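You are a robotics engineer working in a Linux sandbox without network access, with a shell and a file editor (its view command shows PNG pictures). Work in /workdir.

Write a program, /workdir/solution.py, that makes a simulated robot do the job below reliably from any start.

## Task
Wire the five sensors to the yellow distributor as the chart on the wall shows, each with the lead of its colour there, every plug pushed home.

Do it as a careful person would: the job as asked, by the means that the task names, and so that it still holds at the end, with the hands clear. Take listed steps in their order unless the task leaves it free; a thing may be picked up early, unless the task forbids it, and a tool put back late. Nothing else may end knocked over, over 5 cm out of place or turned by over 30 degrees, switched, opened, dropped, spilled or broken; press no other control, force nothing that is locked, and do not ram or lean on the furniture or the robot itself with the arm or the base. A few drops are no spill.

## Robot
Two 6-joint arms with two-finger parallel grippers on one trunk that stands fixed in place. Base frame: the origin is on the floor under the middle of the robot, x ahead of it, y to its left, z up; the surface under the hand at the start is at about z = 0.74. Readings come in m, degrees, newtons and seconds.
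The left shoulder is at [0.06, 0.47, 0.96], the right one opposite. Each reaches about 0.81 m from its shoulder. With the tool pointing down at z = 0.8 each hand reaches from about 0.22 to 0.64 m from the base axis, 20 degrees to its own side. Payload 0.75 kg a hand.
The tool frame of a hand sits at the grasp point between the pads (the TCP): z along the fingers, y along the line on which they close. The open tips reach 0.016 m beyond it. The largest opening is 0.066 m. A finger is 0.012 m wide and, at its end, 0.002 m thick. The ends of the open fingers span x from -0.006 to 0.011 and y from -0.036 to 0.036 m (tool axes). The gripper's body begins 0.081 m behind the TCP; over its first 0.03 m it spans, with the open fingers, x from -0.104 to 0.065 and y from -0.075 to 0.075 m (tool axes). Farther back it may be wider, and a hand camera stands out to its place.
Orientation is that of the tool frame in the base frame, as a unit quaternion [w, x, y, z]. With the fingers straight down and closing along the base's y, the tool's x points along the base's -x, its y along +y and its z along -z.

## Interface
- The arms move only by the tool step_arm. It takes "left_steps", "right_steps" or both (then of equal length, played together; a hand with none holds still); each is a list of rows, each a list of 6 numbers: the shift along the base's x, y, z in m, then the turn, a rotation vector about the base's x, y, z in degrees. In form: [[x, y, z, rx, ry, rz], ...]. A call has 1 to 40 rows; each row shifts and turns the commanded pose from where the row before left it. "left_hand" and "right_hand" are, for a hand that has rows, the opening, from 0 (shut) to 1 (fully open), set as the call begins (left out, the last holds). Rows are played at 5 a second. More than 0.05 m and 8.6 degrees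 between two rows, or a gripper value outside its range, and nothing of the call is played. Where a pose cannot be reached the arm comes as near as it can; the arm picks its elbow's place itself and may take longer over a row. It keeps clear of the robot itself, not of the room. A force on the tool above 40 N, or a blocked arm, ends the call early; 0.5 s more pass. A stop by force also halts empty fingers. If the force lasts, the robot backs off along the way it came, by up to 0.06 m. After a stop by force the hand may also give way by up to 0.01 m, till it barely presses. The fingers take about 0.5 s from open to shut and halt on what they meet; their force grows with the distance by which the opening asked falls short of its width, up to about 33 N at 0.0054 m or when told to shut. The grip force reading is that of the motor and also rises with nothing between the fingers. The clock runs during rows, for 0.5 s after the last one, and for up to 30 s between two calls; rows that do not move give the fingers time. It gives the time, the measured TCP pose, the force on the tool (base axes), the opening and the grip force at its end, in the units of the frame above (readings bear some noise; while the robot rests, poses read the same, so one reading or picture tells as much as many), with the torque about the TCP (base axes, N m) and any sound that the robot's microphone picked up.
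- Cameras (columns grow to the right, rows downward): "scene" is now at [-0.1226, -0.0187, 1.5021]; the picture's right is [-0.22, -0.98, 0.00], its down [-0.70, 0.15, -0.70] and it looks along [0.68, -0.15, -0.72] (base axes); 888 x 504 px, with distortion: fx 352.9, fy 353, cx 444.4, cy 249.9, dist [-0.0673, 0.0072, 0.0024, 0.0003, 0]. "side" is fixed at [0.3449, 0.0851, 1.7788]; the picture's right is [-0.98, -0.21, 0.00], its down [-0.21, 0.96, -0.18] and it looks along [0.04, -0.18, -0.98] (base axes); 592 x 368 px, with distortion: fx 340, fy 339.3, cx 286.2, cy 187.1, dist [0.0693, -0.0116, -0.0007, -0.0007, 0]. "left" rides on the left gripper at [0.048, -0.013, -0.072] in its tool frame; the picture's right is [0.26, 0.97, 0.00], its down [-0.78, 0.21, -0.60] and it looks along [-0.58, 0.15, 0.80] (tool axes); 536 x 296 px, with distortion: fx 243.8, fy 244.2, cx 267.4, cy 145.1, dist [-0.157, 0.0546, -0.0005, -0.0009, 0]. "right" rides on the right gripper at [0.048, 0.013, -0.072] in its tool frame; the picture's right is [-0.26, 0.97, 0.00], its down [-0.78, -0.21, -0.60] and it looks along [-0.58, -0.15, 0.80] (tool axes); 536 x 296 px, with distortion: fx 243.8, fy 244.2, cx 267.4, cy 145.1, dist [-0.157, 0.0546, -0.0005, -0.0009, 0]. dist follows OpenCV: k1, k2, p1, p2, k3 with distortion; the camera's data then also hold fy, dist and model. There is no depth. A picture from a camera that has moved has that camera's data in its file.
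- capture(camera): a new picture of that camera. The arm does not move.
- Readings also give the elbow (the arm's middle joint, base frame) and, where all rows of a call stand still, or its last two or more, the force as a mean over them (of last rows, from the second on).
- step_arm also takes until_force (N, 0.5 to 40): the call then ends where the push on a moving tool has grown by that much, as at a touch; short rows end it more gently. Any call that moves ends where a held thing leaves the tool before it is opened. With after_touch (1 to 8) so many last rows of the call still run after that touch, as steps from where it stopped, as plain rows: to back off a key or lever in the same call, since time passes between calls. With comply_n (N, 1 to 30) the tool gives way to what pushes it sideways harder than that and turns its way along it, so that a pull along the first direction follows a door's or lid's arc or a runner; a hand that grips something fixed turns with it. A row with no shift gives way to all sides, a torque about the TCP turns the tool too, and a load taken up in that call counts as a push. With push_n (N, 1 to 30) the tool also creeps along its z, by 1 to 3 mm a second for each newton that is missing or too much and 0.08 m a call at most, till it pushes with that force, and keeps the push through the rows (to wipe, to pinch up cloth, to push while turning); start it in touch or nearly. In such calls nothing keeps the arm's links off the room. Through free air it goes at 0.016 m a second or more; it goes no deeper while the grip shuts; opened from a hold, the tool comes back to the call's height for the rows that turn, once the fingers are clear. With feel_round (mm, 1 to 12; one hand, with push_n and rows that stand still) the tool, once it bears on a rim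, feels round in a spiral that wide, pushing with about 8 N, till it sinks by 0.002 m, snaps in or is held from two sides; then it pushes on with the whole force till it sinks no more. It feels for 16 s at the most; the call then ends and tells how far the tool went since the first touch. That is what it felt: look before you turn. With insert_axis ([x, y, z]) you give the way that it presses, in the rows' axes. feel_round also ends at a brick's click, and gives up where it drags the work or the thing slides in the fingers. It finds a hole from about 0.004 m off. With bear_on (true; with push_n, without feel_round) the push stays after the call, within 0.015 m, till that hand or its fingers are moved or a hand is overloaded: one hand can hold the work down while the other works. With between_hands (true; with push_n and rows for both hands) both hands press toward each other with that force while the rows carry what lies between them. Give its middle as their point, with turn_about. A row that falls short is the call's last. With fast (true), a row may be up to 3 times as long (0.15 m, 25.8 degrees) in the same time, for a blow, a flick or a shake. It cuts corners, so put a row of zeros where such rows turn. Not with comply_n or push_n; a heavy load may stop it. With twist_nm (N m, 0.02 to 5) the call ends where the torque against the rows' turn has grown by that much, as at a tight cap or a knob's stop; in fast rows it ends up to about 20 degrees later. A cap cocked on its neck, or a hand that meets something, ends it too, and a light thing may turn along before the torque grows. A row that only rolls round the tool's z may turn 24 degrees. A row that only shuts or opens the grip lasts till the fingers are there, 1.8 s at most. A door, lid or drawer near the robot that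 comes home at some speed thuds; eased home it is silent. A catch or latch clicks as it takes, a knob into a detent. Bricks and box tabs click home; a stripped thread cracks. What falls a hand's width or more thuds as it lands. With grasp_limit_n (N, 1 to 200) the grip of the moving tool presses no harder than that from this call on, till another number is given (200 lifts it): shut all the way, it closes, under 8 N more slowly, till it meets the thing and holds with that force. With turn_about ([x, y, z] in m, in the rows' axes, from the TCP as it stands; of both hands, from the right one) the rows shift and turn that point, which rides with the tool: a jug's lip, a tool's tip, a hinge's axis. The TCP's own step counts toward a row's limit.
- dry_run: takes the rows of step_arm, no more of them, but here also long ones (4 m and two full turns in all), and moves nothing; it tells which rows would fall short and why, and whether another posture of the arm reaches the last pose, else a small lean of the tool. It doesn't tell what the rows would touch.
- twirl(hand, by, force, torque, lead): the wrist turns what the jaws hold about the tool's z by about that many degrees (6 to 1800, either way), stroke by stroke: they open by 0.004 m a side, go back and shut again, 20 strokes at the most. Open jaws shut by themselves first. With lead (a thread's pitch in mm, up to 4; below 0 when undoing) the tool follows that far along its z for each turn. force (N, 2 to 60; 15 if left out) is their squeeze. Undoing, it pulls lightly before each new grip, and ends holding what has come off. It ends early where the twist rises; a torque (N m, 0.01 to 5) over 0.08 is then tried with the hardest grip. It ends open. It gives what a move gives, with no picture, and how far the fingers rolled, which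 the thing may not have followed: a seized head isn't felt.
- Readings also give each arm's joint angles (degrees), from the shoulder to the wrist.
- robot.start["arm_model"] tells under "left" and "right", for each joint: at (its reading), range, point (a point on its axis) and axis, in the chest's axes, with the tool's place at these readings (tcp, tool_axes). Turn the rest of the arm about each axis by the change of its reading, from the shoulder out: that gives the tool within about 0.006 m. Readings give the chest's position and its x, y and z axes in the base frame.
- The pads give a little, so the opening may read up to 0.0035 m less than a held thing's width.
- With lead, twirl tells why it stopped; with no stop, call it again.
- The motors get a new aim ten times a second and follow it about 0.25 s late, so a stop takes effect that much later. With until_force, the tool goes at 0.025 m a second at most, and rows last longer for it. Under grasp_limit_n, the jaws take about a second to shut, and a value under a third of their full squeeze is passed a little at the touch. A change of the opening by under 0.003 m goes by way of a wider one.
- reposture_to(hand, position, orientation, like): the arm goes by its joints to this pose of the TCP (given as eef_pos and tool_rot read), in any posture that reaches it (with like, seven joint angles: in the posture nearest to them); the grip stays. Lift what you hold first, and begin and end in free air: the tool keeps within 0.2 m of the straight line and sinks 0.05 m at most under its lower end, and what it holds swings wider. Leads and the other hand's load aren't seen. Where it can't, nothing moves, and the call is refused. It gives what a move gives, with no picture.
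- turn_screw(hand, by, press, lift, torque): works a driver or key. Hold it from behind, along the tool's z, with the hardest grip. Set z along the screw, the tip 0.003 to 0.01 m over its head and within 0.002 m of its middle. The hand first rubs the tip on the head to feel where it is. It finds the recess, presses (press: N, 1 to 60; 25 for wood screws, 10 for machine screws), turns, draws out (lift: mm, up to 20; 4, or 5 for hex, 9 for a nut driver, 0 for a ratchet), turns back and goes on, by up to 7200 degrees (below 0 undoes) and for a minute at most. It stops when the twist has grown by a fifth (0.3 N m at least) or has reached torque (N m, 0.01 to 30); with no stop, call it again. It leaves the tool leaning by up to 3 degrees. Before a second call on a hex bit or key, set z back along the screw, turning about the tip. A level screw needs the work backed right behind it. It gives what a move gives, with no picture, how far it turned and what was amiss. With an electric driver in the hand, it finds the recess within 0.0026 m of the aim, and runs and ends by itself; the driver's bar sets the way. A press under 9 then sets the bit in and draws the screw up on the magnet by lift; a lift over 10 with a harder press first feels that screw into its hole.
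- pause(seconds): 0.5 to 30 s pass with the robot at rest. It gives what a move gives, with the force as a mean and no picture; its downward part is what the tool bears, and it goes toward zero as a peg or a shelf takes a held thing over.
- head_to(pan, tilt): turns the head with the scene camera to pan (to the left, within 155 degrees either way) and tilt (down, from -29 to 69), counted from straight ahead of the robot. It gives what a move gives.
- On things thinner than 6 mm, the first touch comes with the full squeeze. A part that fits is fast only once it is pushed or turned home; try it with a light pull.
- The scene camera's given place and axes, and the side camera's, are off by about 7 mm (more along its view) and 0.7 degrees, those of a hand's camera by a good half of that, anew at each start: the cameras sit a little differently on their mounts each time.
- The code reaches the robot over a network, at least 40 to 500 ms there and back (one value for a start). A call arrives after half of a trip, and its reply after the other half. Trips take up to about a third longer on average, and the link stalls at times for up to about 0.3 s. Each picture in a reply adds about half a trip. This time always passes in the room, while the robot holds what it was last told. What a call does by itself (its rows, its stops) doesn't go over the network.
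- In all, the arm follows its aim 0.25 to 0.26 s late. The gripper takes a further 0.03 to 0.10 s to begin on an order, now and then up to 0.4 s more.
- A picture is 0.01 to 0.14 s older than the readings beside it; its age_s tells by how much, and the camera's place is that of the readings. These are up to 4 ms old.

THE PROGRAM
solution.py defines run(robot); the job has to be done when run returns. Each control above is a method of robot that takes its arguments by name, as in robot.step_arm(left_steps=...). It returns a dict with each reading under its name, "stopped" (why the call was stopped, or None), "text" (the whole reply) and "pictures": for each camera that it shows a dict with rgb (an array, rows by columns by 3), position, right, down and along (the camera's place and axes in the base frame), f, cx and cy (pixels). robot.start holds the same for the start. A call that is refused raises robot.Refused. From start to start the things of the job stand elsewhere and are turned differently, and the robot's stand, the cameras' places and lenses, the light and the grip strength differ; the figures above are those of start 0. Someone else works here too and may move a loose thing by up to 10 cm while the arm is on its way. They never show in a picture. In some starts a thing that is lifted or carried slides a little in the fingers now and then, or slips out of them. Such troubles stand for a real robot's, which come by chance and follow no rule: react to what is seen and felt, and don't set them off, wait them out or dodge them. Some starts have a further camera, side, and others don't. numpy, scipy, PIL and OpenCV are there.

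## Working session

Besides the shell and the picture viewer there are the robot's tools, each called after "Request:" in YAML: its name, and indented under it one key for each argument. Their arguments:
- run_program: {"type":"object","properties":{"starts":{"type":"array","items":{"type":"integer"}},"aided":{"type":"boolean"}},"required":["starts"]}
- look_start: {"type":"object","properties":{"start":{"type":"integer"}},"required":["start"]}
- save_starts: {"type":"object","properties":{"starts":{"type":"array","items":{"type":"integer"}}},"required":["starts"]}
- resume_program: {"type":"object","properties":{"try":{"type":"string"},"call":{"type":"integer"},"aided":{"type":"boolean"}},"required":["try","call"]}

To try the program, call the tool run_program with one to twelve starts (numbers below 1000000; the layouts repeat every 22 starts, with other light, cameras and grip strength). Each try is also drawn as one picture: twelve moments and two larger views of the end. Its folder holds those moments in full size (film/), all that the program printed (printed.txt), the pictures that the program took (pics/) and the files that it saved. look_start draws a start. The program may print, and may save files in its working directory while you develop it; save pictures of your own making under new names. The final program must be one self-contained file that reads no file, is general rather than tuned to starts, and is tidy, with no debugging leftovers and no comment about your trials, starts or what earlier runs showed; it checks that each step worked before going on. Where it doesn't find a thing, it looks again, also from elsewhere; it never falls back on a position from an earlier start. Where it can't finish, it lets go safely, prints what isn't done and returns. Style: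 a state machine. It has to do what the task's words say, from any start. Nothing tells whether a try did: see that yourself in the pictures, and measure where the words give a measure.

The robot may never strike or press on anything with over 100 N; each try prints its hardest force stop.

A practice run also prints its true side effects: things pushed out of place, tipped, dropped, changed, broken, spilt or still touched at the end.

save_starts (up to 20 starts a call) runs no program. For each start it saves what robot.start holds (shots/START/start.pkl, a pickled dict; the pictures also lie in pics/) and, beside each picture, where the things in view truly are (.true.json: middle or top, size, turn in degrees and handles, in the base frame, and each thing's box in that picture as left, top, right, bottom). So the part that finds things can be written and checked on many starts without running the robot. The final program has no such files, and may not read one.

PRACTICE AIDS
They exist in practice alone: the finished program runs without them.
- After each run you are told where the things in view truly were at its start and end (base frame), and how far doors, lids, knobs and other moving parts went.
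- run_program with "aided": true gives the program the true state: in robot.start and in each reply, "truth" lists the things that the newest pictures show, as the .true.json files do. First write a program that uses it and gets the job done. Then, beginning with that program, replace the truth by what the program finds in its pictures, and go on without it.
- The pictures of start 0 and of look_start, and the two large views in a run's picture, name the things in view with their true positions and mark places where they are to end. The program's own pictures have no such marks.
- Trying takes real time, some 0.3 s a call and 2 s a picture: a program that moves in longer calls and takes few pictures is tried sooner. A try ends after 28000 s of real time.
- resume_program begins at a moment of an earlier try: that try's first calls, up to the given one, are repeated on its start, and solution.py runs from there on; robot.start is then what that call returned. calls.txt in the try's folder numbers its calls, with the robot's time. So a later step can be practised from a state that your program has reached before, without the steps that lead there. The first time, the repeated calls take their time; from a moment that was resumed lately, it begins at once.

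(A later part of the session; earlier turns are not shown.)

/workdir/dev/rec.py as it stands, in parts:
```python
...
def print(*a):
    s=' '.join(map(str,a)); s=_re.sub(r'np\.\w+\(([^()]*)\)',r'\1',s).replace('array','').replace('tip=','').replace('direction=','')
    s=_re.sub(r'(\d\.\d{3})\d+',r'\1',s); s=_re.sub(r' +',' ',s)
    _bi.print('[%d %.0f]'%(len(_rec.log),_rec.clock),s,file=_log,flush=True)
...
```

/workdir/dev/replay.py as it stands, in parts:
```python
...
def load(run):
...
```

```bash
cd /workdir; cat > tmp/cost.py <<'E'
import sys,glob,pickle,collections
for d in sorted(glob.glob(f'/workdir/runs/{sys.argv[1]}_start*')):
    log,extra=pickle.load(open(f'{d}/log.pkl','rb')); S=extra['states']; C=collections.OrderedDict()
    for a,b in zip(S,S[1:]+[(len(log),)]):
        k='end' if a[1] in('inspect','press') else (a[2] or 'init')[:3]
        C.setdefault(k,[0,''])[0]+=b[0]-a[0]
        ch={'take':'t','reseat':'r','hand_on':'h','brush':'b','unplug':'U','release':'*%s'%a[3],'recover':'!','guess':'g','press':'p','inspect':'I'}.get(a[1],'')
        C[k][1]+=ch
    print(d[-7:],S[-1][6][:2].round(2),' '.join('%s %d %s'%(k,*v) for k,v in C.items() if k!='ini'))
E
python tmp/cost.py 023; python tmp/cost.py 018
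```

```text
start17 [ 0.36 -0.19] blu 135 trbr*7tr*0 gre 60 t*9tr*1 yel 93 tr*6trr*2 ora 118 t!t!t*8tr*4 bla 110 thtr*10tr*5 end 22 I
start19 [0.37 0.01] blu 75 t*7tr*0 gre 97 t*9trb*1 yel 80 t*6tr*2 ora 307 t*8trbrtrtrU*8gt!trt*4 bla 86 t*10trt*5 end 60 IppI
start20 [0. 0.] 
start21 [ 0.37 -0.09] blu 78 tr*7tr*0 gre 103 t*9trtr*1 yel 946 t*6!trbbrthtrU*6trtrtrUt!t!tr*6!gt!trtrU*6t!gtrtrrU*6trtrtr ora 72 t*8tr*4 bla 91 thtr*10t*5
start22 [ 0.38 -0.1 ] blu 68 t*7tr*0 gre 241 t*9trtrt!trU*9trt*1 yel 713 t*6trrbrbrU*6t!ththt!t!ththtrUtr*6trbbrtrrrrrbrU*6t! ora 89 t*8trtr*4
start23 [ 0.32 -0.09] blu 144 t*7tr*0tr*0tr*7 gre 53 t*9t*1 yel 344 tr*6gt!ggU*6trrtrU!trtrbrU*6t*2 end 81 ppIpppI ora 341 tr*4ggU*4thtrt!trtrU*4trtr*8 bla 312 ththt!thththt!ththtr*10trtr*5
start25 [ 0.42 -0.14] blu 65 t*7tr*0 gre 131 tb*9trtr*1 yel 74 t*6tr*2 ora 185 t!trr*4t!gU*4tr*8 bla 133 thtr*10trrt*5 end 60 IppI
start29 [ 0.37 -0.04] blu 147 t*7tr!t*7tr*0 end 37 ppI gre 151 t*1gU*1trt*9 yel 97 t*6trt*2 ora 101 tr*8trr*4 bla 113 t*10trgt*5
start33 [ 0.37 -0.04] blu 254 t*7tr*0t*7gU*7t!trtr*0 gre 371 t!t*1ggU!tr*9trtrrtrU*9trtr*1 end 85 pppIppI yel 76 t*6tr*2 ora 71 t*8tr*4 bla 71 t*10tr*5
start34 [ 0.42 -0.14] blu 58 t*7t*0 gre 68 t*9tr*1 yel 74 t*6tr*2 ora 78 tr*8tr*4 bla 115 thtr*10tr*5 end 24 I
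start38 [0.37 0.01] blu 55 t*7t*0 gre 65 t*9tr*1 yel 80 t*6tr*2 ora 104 tr*4tr*8 bla 120 tr*10t!t!tr*5 end 95 IppIppI
start40 [0.37 0.01] blu 58 t*7t*0 gre 71 t*9!tr*1 yel 64 t*6tr*2 ora 140 tr*8trtrt*4 bla 66 t*10tr*5 end 70 IpppI
start10 [ 0.32 -0.04] blu 99 t*0thtrt*7 gre 84 t*9trtr*1 yel 58 t*6t*2 ora 63 t*4tr*8 bla 74 t*10trt*5 end 274 IpppppppIpppIppppIppI
start11 [ 0.37 -0.04] blu 138 t*7tr*0t*7tr*0 gre 410 tr*1trthtrt!U!t*9t!trrtrt!U*9t*1 end 24 ppp yel 58 t*6tr
start13 [ 0.31 -0.09] blu 65 t*7tr*0 gre 72 t*9t*1 yel 105 t*2trtrt*6 ora 133 thtr*4trtrt*8 bla 100 thtrt*10tr*5 end 285 IppppppIppppIpppIpppI
start14 [ 0.42 -0.19] blu 65 t*7tr*0 gre 68 tr*9t*1 yel 65 t*6tr*2 ora 114 thtr*4thtr*8 bla 85 thtr*10t*5 end 227 IppppIpppIppIppIppI
start15 [ 0.32 -0.09] blu 90 t*7trtr*0 gre 89 t*9trtr*1 yel 166 t*2trtrrtrtr*6 ora 155 !!! bla 145 !!
start16 [0.37 0.01] blu 153 t*0tr!tr!trtr*7 gre 196 t*1Ur*1U*1tr*9 yel 174 t*6trrtrtrt!U*6t
_start2 [ 0.38 -0.19] blu 168 t*7t!t!t!t!U*7t*0 gre 80 t*9tr*1 yel 91 t*6trtr*2 ora 105 tht*4tr*8 bla 60 t*10t*5 end 152 IppppIppIppI
_start4 [ 0.43 -0.19] blu 153 tr*7trtrtrr*0 gre 69 t*9tr*1! yel 87 t*6trt*2 ora 111 trt*4trtr*8 bla 93 thtr*10t*5 end 203 IpppIppppppIpppI
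_start5 [ 0.37 -0.09] blu 67 t*7tr*0 gre 59 t*9t*1 yel 220 tr*6trthtrt!t!U*6tr*2 ora 68 t*8tr*4 bla 112 thtr*10tr*5 end 166 IppIppIppIppI
_start6 [ 0.37 -0.14] blu 69 t*7t*0 gre 53 t*9t*1 yel 61 t*6tr*2 ora 196 tr*4trt!t!t!U*4trtr*8 bla 105 thtr*10trt*5 end 197 IpppIppppIppppI
_start8 [ 0.42 -0.09] blu 103 t*7trtr*0 gre 68 t*9tr*1 yel 141 t*6thtr!tr!t*2 ora 97 tr*8trt*4 bla 100 thtr*10tr*5 end 323 IppppppIppppIpppIpppIppI
_start9 [ 0.42 -0.09] blu 131 t*7tr!t!t!tr*0 gre 68 t*9t*1 yel 68 t*6tr*2 ora 57 t*8t*4 bla 96 thtr*10tr*5 end 165 IppppIppIppI
```

```bash
cd /workdir && wc -l src/*.py && cat src/1_geometry.py src/2_survey.py
```

```text
  225 src/1_geometry.py
  230 src/2_survey.py
  211 src/3_plugs.py
  388 src/4_motion.py
  362 src/5_skills.py
  157 src/6_plan.py
  382 src/7_job.py
 1955 total
"""Wires the five sensors to the distributor as the chart on the wall shows.

The robot surveys the table, reads the chart and calibrates both arms on the
sockets.  A state machine then takes one plug after the other: find it, lay it
where it can be gripped at a slant, grip it, carry it over, push it home and
check that it holds.  Lengths are in metres and angles in radians.
"""
from collections import Counter
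from contextlib import suppress
from copy import deepcopy
from dataclasses import dataclass, field, replace
from itertools import islice, permutations, product

import cv2
import numpy as np
from scipy.spatial.transform import Rotation

SIDES = ("left", "right")
UP = np.array([0.0, 0.0, 1.0])
TABLE_Z = 0.74

# The arm: yaw, shoulder, elbow, roll, pitch and twist joints.
SHOULDER = {"left": np.array([0.06, 0.47, 0.96]), "right": np.array([0.06, -0.47, 0.96])}
UPPER_ARM = np.array([0.0596, 0.0, 0.3])
FOREARM = 0.3
HAND = 0.1998
JOINT_MIN = np.radians([-150, -95, 32, -150, 16, -168])
JOINT_MAX = np.radians([150, 65, 165, 150, 118, 168])
FULL_OPENING = 0.066

# The panel, from the socket of its middle sensor: six ports, then five sensors, each from left to right.
PORTS = range(6)
SENSORS = range(6, 11)
SOCKETS = np.array([[0.116, 0.08 - 0.032 * i, 0.772] for i in range(6)]
                   + [[0.0, 0.128 - 0.064 * i, z] for i, z in enumerate([0.782, 0.776, 0.770, 0.774, 0.772])])


class Setback(Exception):
    """A step did not work; the state machine recovers and tries again."""


def unit(v):
    return v / np.linalg.norm(v, axis=-1, keepdims=True)


def length(v):
    return np.linalg.norm(v, axis=-1)


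def heading(angle):
    return np.stack([np.cos(angle), np.sin(angle), np.zeros_like(angle)], -1)


def grid(*axes):
    """All combinations of the values, as rows."""
    return np.stack(np.meshgrid(*axes, indexing="ij"), -1).reshape(-1, len(axes))


def plane_rotation(angle, i, j):
    m = np.zeros(np.shape(angle) + (3, 3))
    m[..., 3 - i - j, 3 - i - j] = 1
    m[..., i, i] = m[..., j, j] = np.cos(angle)
    m[..., j, i] = np.sin(angle)
    m[..., i, j] = -m[..., j, i]
    return m


def rot_y(angle):
    return plane_rotation(angle, 2, 0)


def rot_z(angle):
    return plane_rotation(angle, 0, 1)


def turned(axes, v):
    return (axes @ np.asarray(v)[..., None])[..., 0]


def transposed(axes):
    return np.swapaxes(axes, -1, -2)


def tool_axes(azimuth, tilt):
    """Fingers leaning from straight down toward the azimuth; a positive tilt puts the hand's camera low."""
    return rot_z(azimuth) @ rot_y(-np.asarray(tilt)) @ np.diag([-1.0, 1.0, -1.0])


def forward(side, joints):
    """The TCP, the tool's axes and the elbow at these joint angles."""
    yaw, shoulder, elbow, roll, pitch, twist = np.moveaxis(joints, -1, 0)
    upper = rot_z(yaw) @ rot_y(shoulder)
    fore = upper @ rot_y(elbow)
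    axes = fore @ rot_z(roll) @ rot_y(pitch) @ rot_z(twist)
    elbow_at = SHOULDER[side] + upper @ UPPER_ARM
    return elbow_at + FOREARM * fore[..., 2] + HAND * axes[..., 2], axes, elbow_at


def arm_joints(offset, link):
    """Yaw, shoulder and elbow that put the end of a link, fixed to the forearm, at this offset from the shoulder."""
    with np.errstate(invalid="ignore"):
        radius = np.sqrt(offset[..., 0] ** 2 + offset[..., 1] ** 2 - link[..., 1] ** 2)
        upper, lower = length(UPPER_ARM), np.hypot(link[..., 0], link[..., 2])
        bend = np.arccos((radius ** 2 + offset[..., 2] ** 2 - upper ** 2 - lower ** 2) / (2 * upper * lower))
    crank = np.arctan2(UPPER_ARM[0], UPPER_ARM[2])
    yaw = np.arctan2(offset[..., 1], offset[..., 0]) - np.arctan2(link[..., 1], radius)
    rise = np.arctan2(radius, offset[..., 2]) - np.arctan2(lower * np.sin(bend), upper + lower * np.cos(bend))
    return np.stack([yaw, rise - crank, bend + crank - np.arctan2(link[..., 0], link[..., 2])], -1)


def inverse(side, tcp, axes):
    """Joint angles for a pose of the tool; NaN where it is out of reach."""
    arm = arm_joints(tcp - HAND * axes[..., 2] - SHOULDER[side], FOREARM * UP)
    m = transposed(rot_z(arm[..., 0]) @ rot_y(arm[..., 1] + arm[..., 2])) @ axes
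    wrist = [np.arctan2(m[..., 1, 2], m[..., 0, 2]), np.arccos(np.clip(m[..., 2, 2], -1, 1)),
             np.arctan2(m[..., 2, 1], -m[..., 2, 0])]
    return np.concatenate([arm, np.stack(wrist, -1)], -1)


def joint_room(joints):
    """How far the nearest joint is from the end of its useful range; negative when out of reach."""
    return np.nan_to_num(np.minimum(joints - JOINT_MIN, JOINT_MAX - joints).min(-1), nan=-1.0)


def sweep(side, start, goal, count=60):
    """Joint angles on a way where the wrist turns evenly and the TCP, if it can, keeps to a straight line."""
    share = np.linspace(0, 1, count)[:, None]
    way = start + share * (goal - start)
    first, last = forward(side, start)[0], forward(side, goal)[0]
    link = FOREARM * UP + HAND * (rot_z(way[:, 3]) @ rot_y(way[:, 4]))[..., 2]
    arm = arm_joints(first + share * (last - first) - SHOULDER[side], link)
    if np.isfinite(arm).all() and arm[:, 2].min() > min(start[2], goal[2], JOINT_MIN[2]) - 0.1:
        way[:, :3] = arm
    return way


def rows_between(tcp, axes):
    turns = Rotation.from_matrix(axes[1:] @ transposed(axes[:-1])).as_rotvec(degrees=True)
    return np.hstack([np.diff(tcp, axis=0), turns])


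def rows_along(side, way, stride):
    """Rows for step_arm that follow a way of joint angles with a soft start and end."""
    fine = rows_between(*forward(side, way)[:2])
    effort = np.max([length(fine[:, :3]) / stride, length(fine[:, 3:]) / (215 * stride),
                     np.abs(np.diff(way, axis=0)).max(-1) / (5 * stride)], axis=0)
    done = np.concatenate([[0], np.cumsum(effort + 1e-9)])
    count = 1
    while (strides := np.minimum(1, 0.35 * np.minimum(np.arange(1, count + 1), np.arange(count, 0, -1)))).sum() < done[-1]:
        count += 1
    marks = done[-1] * np.concatenate([[0], np.cumsum(strides)]) / strides.sum()
    return rows_between(*forward(side, np.stack([np.interp(marks, done, q) for q in way.T], -1))[:2])


def hand_spheres(side, opening):
    """Spheres (x, y, z, radius in tool axes) that cover the hand, without its fingertips."""
    half = opening / 2
    mirrored = [(0, half + 0.005, -0.004, 0.008), (0, half + 0.010, -0.020, 0.013), (0, half + 0.018, -0.042, 0.019),
                (0, half + 0.042, -0.052, 0.019), (0, half + 0.02, -0.068, 0.02)]
    mirrored += [(x, y, -0.096, 0.017) for x in (-0.016, 0.016) for y in (0.012, 0.036, 0.060)]
    mirrored += [(-0.088, 0.01, -0.108, 0.017), (-0.085, 0.01, -0.125, 0.017)]
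    camera_y = -0.013 if side == "left" else 0.013
    single = [(0.048, camera_y, -0.074, 0.019), (0.042, camera_y, -0.098, 0.019), (-0.055, 0, -0.115, 0.022),
              (0, 0, -0.135, 0.04), (0, 0, -0.17, 0.038), (0, 0, -HAND, 0.04)]
    return np.array(mirrored + [(x, -y, z, r) for x, y, z, r in mirrored] + single)


def arm_spheres(side, joints, opening):
    """Centres and radii of spheres that cover the hand and the forearm."""
    tcp, axes, elbow = forward(side, joints)
    hand = hand_spheres(side, opening)
    wrist = (tcp - HAND * axes[..., 2])[..., None, :]
    forearm = wrist + np.linspace(0.2, 1, 5)[:, None] * (elbow[..., None, :] - wrist)
    centres = np.concatenate([tcp[..., None, :] + hand[:, :3] @ transposed(axes), forearm], -2)
    return centres, np.concatenate([hand[:, 3], np.full(5, 0.04)])


class View:
    """A picture together with the place and the lens of its camera."""

    def __init__(self, picture):
        self.image = np.asarray(picture["rgb"], np.float32)
        self.position = np.array(picture["position"], float)
        axes = np.array([picture["right"], picture["down"], picture["along"]], float).T
        self.axes = Rotation.from_matrix(axes).as_matrix()
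        self.focal = np.array([picture["f"], picture.get("fy", picture["f"])])
        self.centre = np.array([picture["cx"], picture["cy"]])
        self.distortion = np.array(picture.get("dist", np.zeros(5)), float)
        self.visible = np.zeros(self.image.shape[:2], np.float32)
        self.visible[1:-1, 1:-1] = 1

    def pixels(self, points):
        local = (points - self.position) @ self.axes
        depth = np.maximum(local[..., 2], 0.5 * np.hypot(local[..., 0], local[..., 1]) + 1e-9)
        x, y = local[..., 0] / depth, local[..., 1] / depth
        k1, k2, p1, p2, _ = self.distortion
        r2 = x * x + y * y
        gain = 1 + r2 * (k1 + k2 * r2) + 2 * p1 * y + 2 * p2 * x
        return np.stack([x * gain + p2 * r2, y * gain + p1 * r2], -1) * self.focal + self.centre

    def sample(self, points, layer=None):
        """The picture's colours, or the values of another layer of its size, where these points are seen."""
        layer = self.image if layer is None else layer
        pixels = self.pixels(points).astype(np.float32)
        flat = pixels.reshape(-1, 2)
        padded = np.concatenate([flat, np.zeros((-len(flat) % 1024, 2), np.float32)]).reshape(-1, 1024, 2)
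        values = cv2.remap(layer, padded, None, cv2.INTER_LINEAR).reshape((-1,) + layer.shape[2:])
        return values[:len(flat)].reshape(pixels.shape[:-1] + layer.shape[2:])

    def sees(self, points):
        return self.sample(points, self.visible) > 0.99

    def hide(self, corners):
        """Leaves the convex body with these corners out of what counts as visible."""
        cv2.fillConvexPoly(self.visible, cv2.convexHull(self.pixels(corners).astype(np.int32)), 0)

    def rays(self, points):
        """Directions to the points, in the camera's axes."""
        return unit((points - self.position) @ self.axes)


def level_grid(low, high, z, step):
    """Points of a level rectangle, as an array of x by y by 3."""
    xs, ys = np.arange(low[0], high[0], step), np.arange(low[1], high[1], step)
    return grid(xs, ys, [z]).reshape(len(xs), len(ys), 3)


# ---------------------------------------------------------------- the room and the chart

# The leads' colours, relative to white paper.
LEAD_COLOURS = {"yellow": (0.95, 0.84, 0.25), "blue": (0.15, 0.42, 0.90), "orange": (1.0, 0.55, 0.20),
                "grey": (0.58, 0.60, 0.64), "black": (0.14, 0.14, 0.15)}


def yellow_bars(colours, points, step, least_width):
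    """Middle and long direction of every solid yellow bar in a rectified picture."""
    red, green, blue = np.moveaxis(colours, -1, 0)
    mask = (np.minimum(red, green) > 1.7 * blue + 15) & (green > 0.66 * red) & (green < 1.12 * red)
    disc = cv2.getStructuringElement(cv2.MORPH_ELLIPSE, (int(least_width / step) | 1,) * 2)
    outlines = cv2.findContours(mask.astype(np.uint8), cv2.RETR_EXTERNAL, cv2.CHAIN_APPROX_NONE)[0]
    filled = cv2.drawContours(np.zeros(mask.shape, np.uint8), outlines, -1, 1, -1)
    solid = cv2.morphologyEx(cv2.morphologyEx(filled, cv2.MORPH_CLOSE, disc), cv2.MORPH_OPEN, disc)
    count, labels = cv2.connectedComponents(solid)
    bars = []
    for label in range(1, count):
        bar = points[labels == label]
        spread, directions = np.linalg.eigh(np.cov(bar.T))
        along = directions[:, 2] * np.sign(directions[1, 2])
        bars.append((bar.mean(0), along * np.sqrt(12 * spread[2])))
    return bars


def find_distributor(view):
    """Middle and long side of the distributor's top, or None."""
    points = level_grid((0.22, -0.6), (0.72, 0.6), SOCKETS[0, 2] - 0.006, 0.002)
    bars = [bar for bar in yellow_bars(view.sample(points), points, 0.002, 0.022) if 0.16 < length(bar[1]) < 0.25]
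    return min(bars, key=lambda bar: bar[0][0], default=None)


def table_green(colours):
    """Which colours are the table's green, be the light warm or cool."""
    red, green, blue = np.moveaxis(np.log(colours + 6), -1, 0)
    return (np.abs(2 * green - red - blue - 0.34) < 0.19) & (np.abs(red - blue + 0.08) < 0.28) & (green > np.log(60))


def find_table(view, panel_at):
    """Lower and upper corner of the green table top."""
    points = level_grid((0.15, panel_at[1] - 0.8), (panel_at[0] + 0.4, panel_at[1] + 0.8), TABLE_Z, 0.004)
    colours = view.sample(points, cv2.GaussianBlur(view.image, (0, 0), 1.0))
    mask = cv2.morphologyEx(table_green(colours).astype(np.uint8), cv2.MORPH_OPEN, np.ones((3, 3)))
    across, along = mask.sum(1), mask.sum(0)
    xs, ys = points[across > 0.4 * across.max(), 0, 0], points[0, along > 0.3 * along.max(), 1]
    return np.array([xs.min(), ys.min()]), np.array([xs.max(), ys.max()])


def read_chart(view, wall_x, middle_y):
    """The wiring as {colour: (sensor, port)}, from the colours of the lines where they meet each symbol."""
    ys, zs = np.arange(middle_y - 0.35, middle_y + 0.35, 0.002), np.arange(0.85, 1.3, 0.002)
    points = grid([wall_x], ys, zs).reshape(len(ys), len(zs), 3)
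    bars = [bar for bar in yellow_bars(view.sample(points), points, 0.002, 0.026) if 0.25 < length(bar[1]) < 0.35]
    if len(bars) != 1:
        return None
    middle, along = bars[0]
    left, down = along, np.cross(along, [1.0, 0.0, 0.0])

    def patch(across, below):
        spots = grid(across, below)
        colours = view.sample(middle + spots[:, :1] * left + spots[:, 1:] * down)
        return colours.reshape(len(across), len(below), 3).mean(1)

    paper = np.median(patch(np.linspace(-0.6, 0.6, 60), [0.11]), axis=0)

    def stub(across, below):
        profile = patch(across + np.linspace(-0.035, 0.035, 21), below) / paper
        return profile[length(profile - 1).argmax()]

    stubs = [stub(0.42 - 0.168 * i, np.linspace(0.10, 0.125, 4)) for i in range(6)]
    stubs += [stub(0.53 - 0.265 * i, np.linspace(0.375, 0.395, 4)) for i in range(5)]
    inks = 1 - np.array(list(LEAD_COLOURS.values()))
    marks = 1 - np.array(stubs)
    strength = np.clip(marks @ inks.T / length(inks) ** 2, 0.75, 1.1)
    misfit = length(marks[:, None] - strength[..., None] * inks) ** 2
    gain = length(marks)[:, None] ** 2 - misfit
    colours = range(len(inks))
    ports = max(permutations(PORTS, len(inks)), key=lambda order: gain[order, colours].sum())
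    sensors = max(permutations(SENSORS), key=lambda order: gain[order, colours].sum())
    if max(misfit[ports, colours].max(), misfit[sensors, colours].max()) > 0.12:
        return None
    return dict(zip(LEAD_COLOURS, zip(sensors, ports)))


# ---------------------------------------------------------------- sockets and calibration

RING_PATTERN = np.linspace(0.0006, 0.0074, 8)[:, None, None] * heading(np.arange(14) * np.pi / 7)


def ring_score(view, centres):
    """How much the picture round each level point looks like rings about a dark hole, from 0 to 1."""
    colours = view.sample(centres[..., None, None, :] + RING_PATTERN)
    rings = colours.mean(-2)
    weights = length(RING_PATTERN[:, 0]) / length(RING_PATTERN[:, 0]).sum()
    between = ((rings - (weights @ rings)[..., None, :]) ** 2).sum(-1) @ weights
    within = ((colours - rings[..., None, :]) ** 2).sum(-1).mean(-1) @ weights
    brightness = rings.max(-1)
    return between / (between + within + 30) * (brightness[..., :2].mean(-1) < brightness[..., 3:7].mean(-1) - 3)


def centre_rings(view, centres, steps=(0.0008, 0.0004, 0.0002, 0.0001)):
    """Moves each point to the middle of the ring under it; gives the points and their scores."""
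    index = np.arange(len(centres))
    for step in steps:
        trials = centres[:, None] + step * grid([-1, 0, 1], [-1, 0, 1], [0])
        scores = ring_score(view, trials)
        best = scores.argmax(1)
        centres, score = trials[index, best], scores[index, best]
    return centres, score * view.sees(centres[:, None] + RING_PATTERN[-1]).all(1)


def find_rings(view, sockets):
    """Rays to everything near the panel that looks like a socket."""
    points = level_grid(sockets.min(0) - 0.07, sockets.max(0) + 0.06, sockets[:, 2].mean(), 0.001)
    brightness = np.log(view.sample(points).max(-1) + 20)
    hole = (cv2.GaussianBlur(brightness, (0, 0), 3.5) - cv2.GaussianBlur(brightness, (0, 0), 1.3)) * view.sees(points)
    peaks = (hole == cv2.dilate(hole, np.ones((7, 7)))) & (hole > 0.02)
    if not peaks.any():
        return np.zeros((0, 3))
    centres, scores = centre_rings(view, points[peaks][np.argsort(-hole[peaks])[:200]])
    best = np.argsort(-scores)[:20]
    return view.rays(centres[best[scores[best] > 0.4]])


def match_rings(seen, expected, distances):
    """Pairs (ring, socket) under the small shift, turn and scaling of the picture that explains most rings."""
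    ahead = unit(expected.mean(0))
    right = unit(np.cross([0.0, 1.0, 0.0], ahead))

    def flat(rays):
        return (rays @ right + 1j * (rays @ np.cross(ahead, right))) / (rays @ ahead)

    rings, sockets = flat(seen), flat(expected)
    ring, socket = np.nonzero(np.abs(rings[:, None] - sockets) < 0.3)
    a, b = np.nonzero((ring[:, None] < ring) & (np.abs(sockets[socket][:, None] - sockets[socket]) > 0.2))
    scale = (rings[ring[a]] - rings[ring[b]]) / (sockets[socket[a]] - sockets[socket[b]])
    shift = rings[ring[a]] - scale * sockets[socket[a]]
    likely = (np.abs(scale - 1) < 0.25) & (np.abs(shift) < 0.24)
    if not likely.any():
        return []
    scale, shift = scale[likely], shift[likely]
    gaps = np.abs((scale[:, None] * sockets + shift[:, None])[..., None] - rings) * distances[:, None]
    best = (np.maximum(1 - (gaps.min(-1) / 0.008) ** 2, 0).sum(1) - 3 * np.abs(shift)).argmax()
    return [(gaps[best, k].argmin(), k) for k in range(len(sockets)) if gaps[best, k].min() < 0.007]


@dataclass
class Sighting:
    """The rings seen in one picture of a hand's camera, with the readings at that moment."""
    side: str
    joints: np.ndarray
    mount: tuple
    rays: np.ndarray
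    pairs: list = field(default_factory=list)


class Calibration:
    """The panel's place, and for each arm the errors of its joint readings and of its camera's mount."""

    ARM_SPREAD = np.array([0.02, 0.01, 0.01, 0.05, 0.05, 0.05] + [0.006] * 3 + [0.003, 0.003, 0.005] + [0.003] * 6)
    SPREAD = np.concatenate([[0.03, 0.03, 0.001, 0.04], ARM_SPREAD, ARM_SPREAD])

    def __init__(self, panel_at, panel_yaw):
        self.guess = np.concatenate([panel_at[:2], [0.0, panel_yaw], np.zeros(2 * len(self.ARM_SPREAD))])
        self.values = self.guess.copy()
        self.sightings = []

    @staticmethod
    def arm_errors(side, values):
        """Joint offsets, the camera's turn, the camera's shift and joint slopes."""
        return np.split(values[4:].reshape(2, -1)[SIDES.index(side)], [6, 9, 12])

    def joint_errors(self, side, joints, values=None):
        offsets, _, _, slopes = self.arm_errors(side, self.values if values is None else values)
        return offsets + slopes * (joints - (JOINT_MIN + JOINT_MAX) / 2)

    def from_panel(self, points, values=None):
        values = self.values if values is None else values
        return values[:3] + points @ rot_z(values[3]).T

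    def to_panel(self, points):
        return (points - self.values[:3]) @ rot_z(self.values[3])

    def camera(self, side, joints, mount, values=None):
        """True place and axes of a hand's camera, from the joint readings and its stated mount."""
        _, turn_error, shift_error, _ = self.arm_errors(side, self.values if values is None else values)
        tcp, axes, _ = forward(side, joints + self.joint_errors(side, joints, values))
        place, turn = mount
        return tcp + axes @ (place + turn @ shift_error), axes @ turn @ Rotation.from_rotvec(turn_error).as_matrix()

    def expected(self, sighting, values=None):
        place, axes = self.camera(sighting.side, sighting.joints, sighting.mount, values)
        local = (self.from_panel(SOCKETS, values) - place) @ axes
        return unit(local), length(local)

    def misses(self, sightings, values):
        """By how much each ray passes its socket, in metres."""
        misses = []
        for sighting in sightings:
            rings, sockets = np.transpose(sighting.pairs)
            rays, distances = self.expected(sighting, values)
            misses.append((sighting.rays[rings] - rays[sockets]) * distances[sockets, None])
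        return np.concatenate(misses)

    def solve(self, tolerances):
        sightings = [sighting for sighting in self.sightings if sighting.pairs]
        for tolerance in tolerances if sightings else ():
            miss = self.misses(sightings, self.values)
            slopes = np.stack([self.misses(sightings, self.values + 1e-4 * step) - miss
                               for step in np.diag(self.SPREAD)], -1).reshape(miss.size, -1) / 1e-4
            weights = np.repeat(1 / (1 + (length(miss) / tolerance) ** 2) ** 2, 3) / 0.0005 ** 2
            normal = slopes.T @ (weights[:, None] * slopes) + np.eye(len(self.values))
            pull = slopes.T @ (weights * miss.ravel()) + (self.values - self.guess) / self.SPREAD
            self.values = self.values - self.SPREAD * np.linalg.solve(normal, pull)

    def add(self, sighting):
        """Takes one more picture into account, and matches all pictures anew under the better estimate."""
        self.sightings.append(sighting)
        for each in self.sightings:
            pairs = match_rings(each.rays, *self.expected(each)) if len(each.rays) >= 5 else []
            sensors = sum(socket in SENSORS for _, socket in pairs)
            each.pairs = pairs if len(pairs) >= 5 and 0 < sensors < len(pairs) else []
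        self.solve([0.05, 0.02, 0.006, 0.003, 0.0015, 0.0015])

    def agreeing(self, side):
        """How many pictures of this arm agree with the estimate."""
        return sum(np.median(length(self.misses([sighting], self.values))) < 0.001
                   for sighting in self.sightings if sighting.side == side and sighting.pairs)
```

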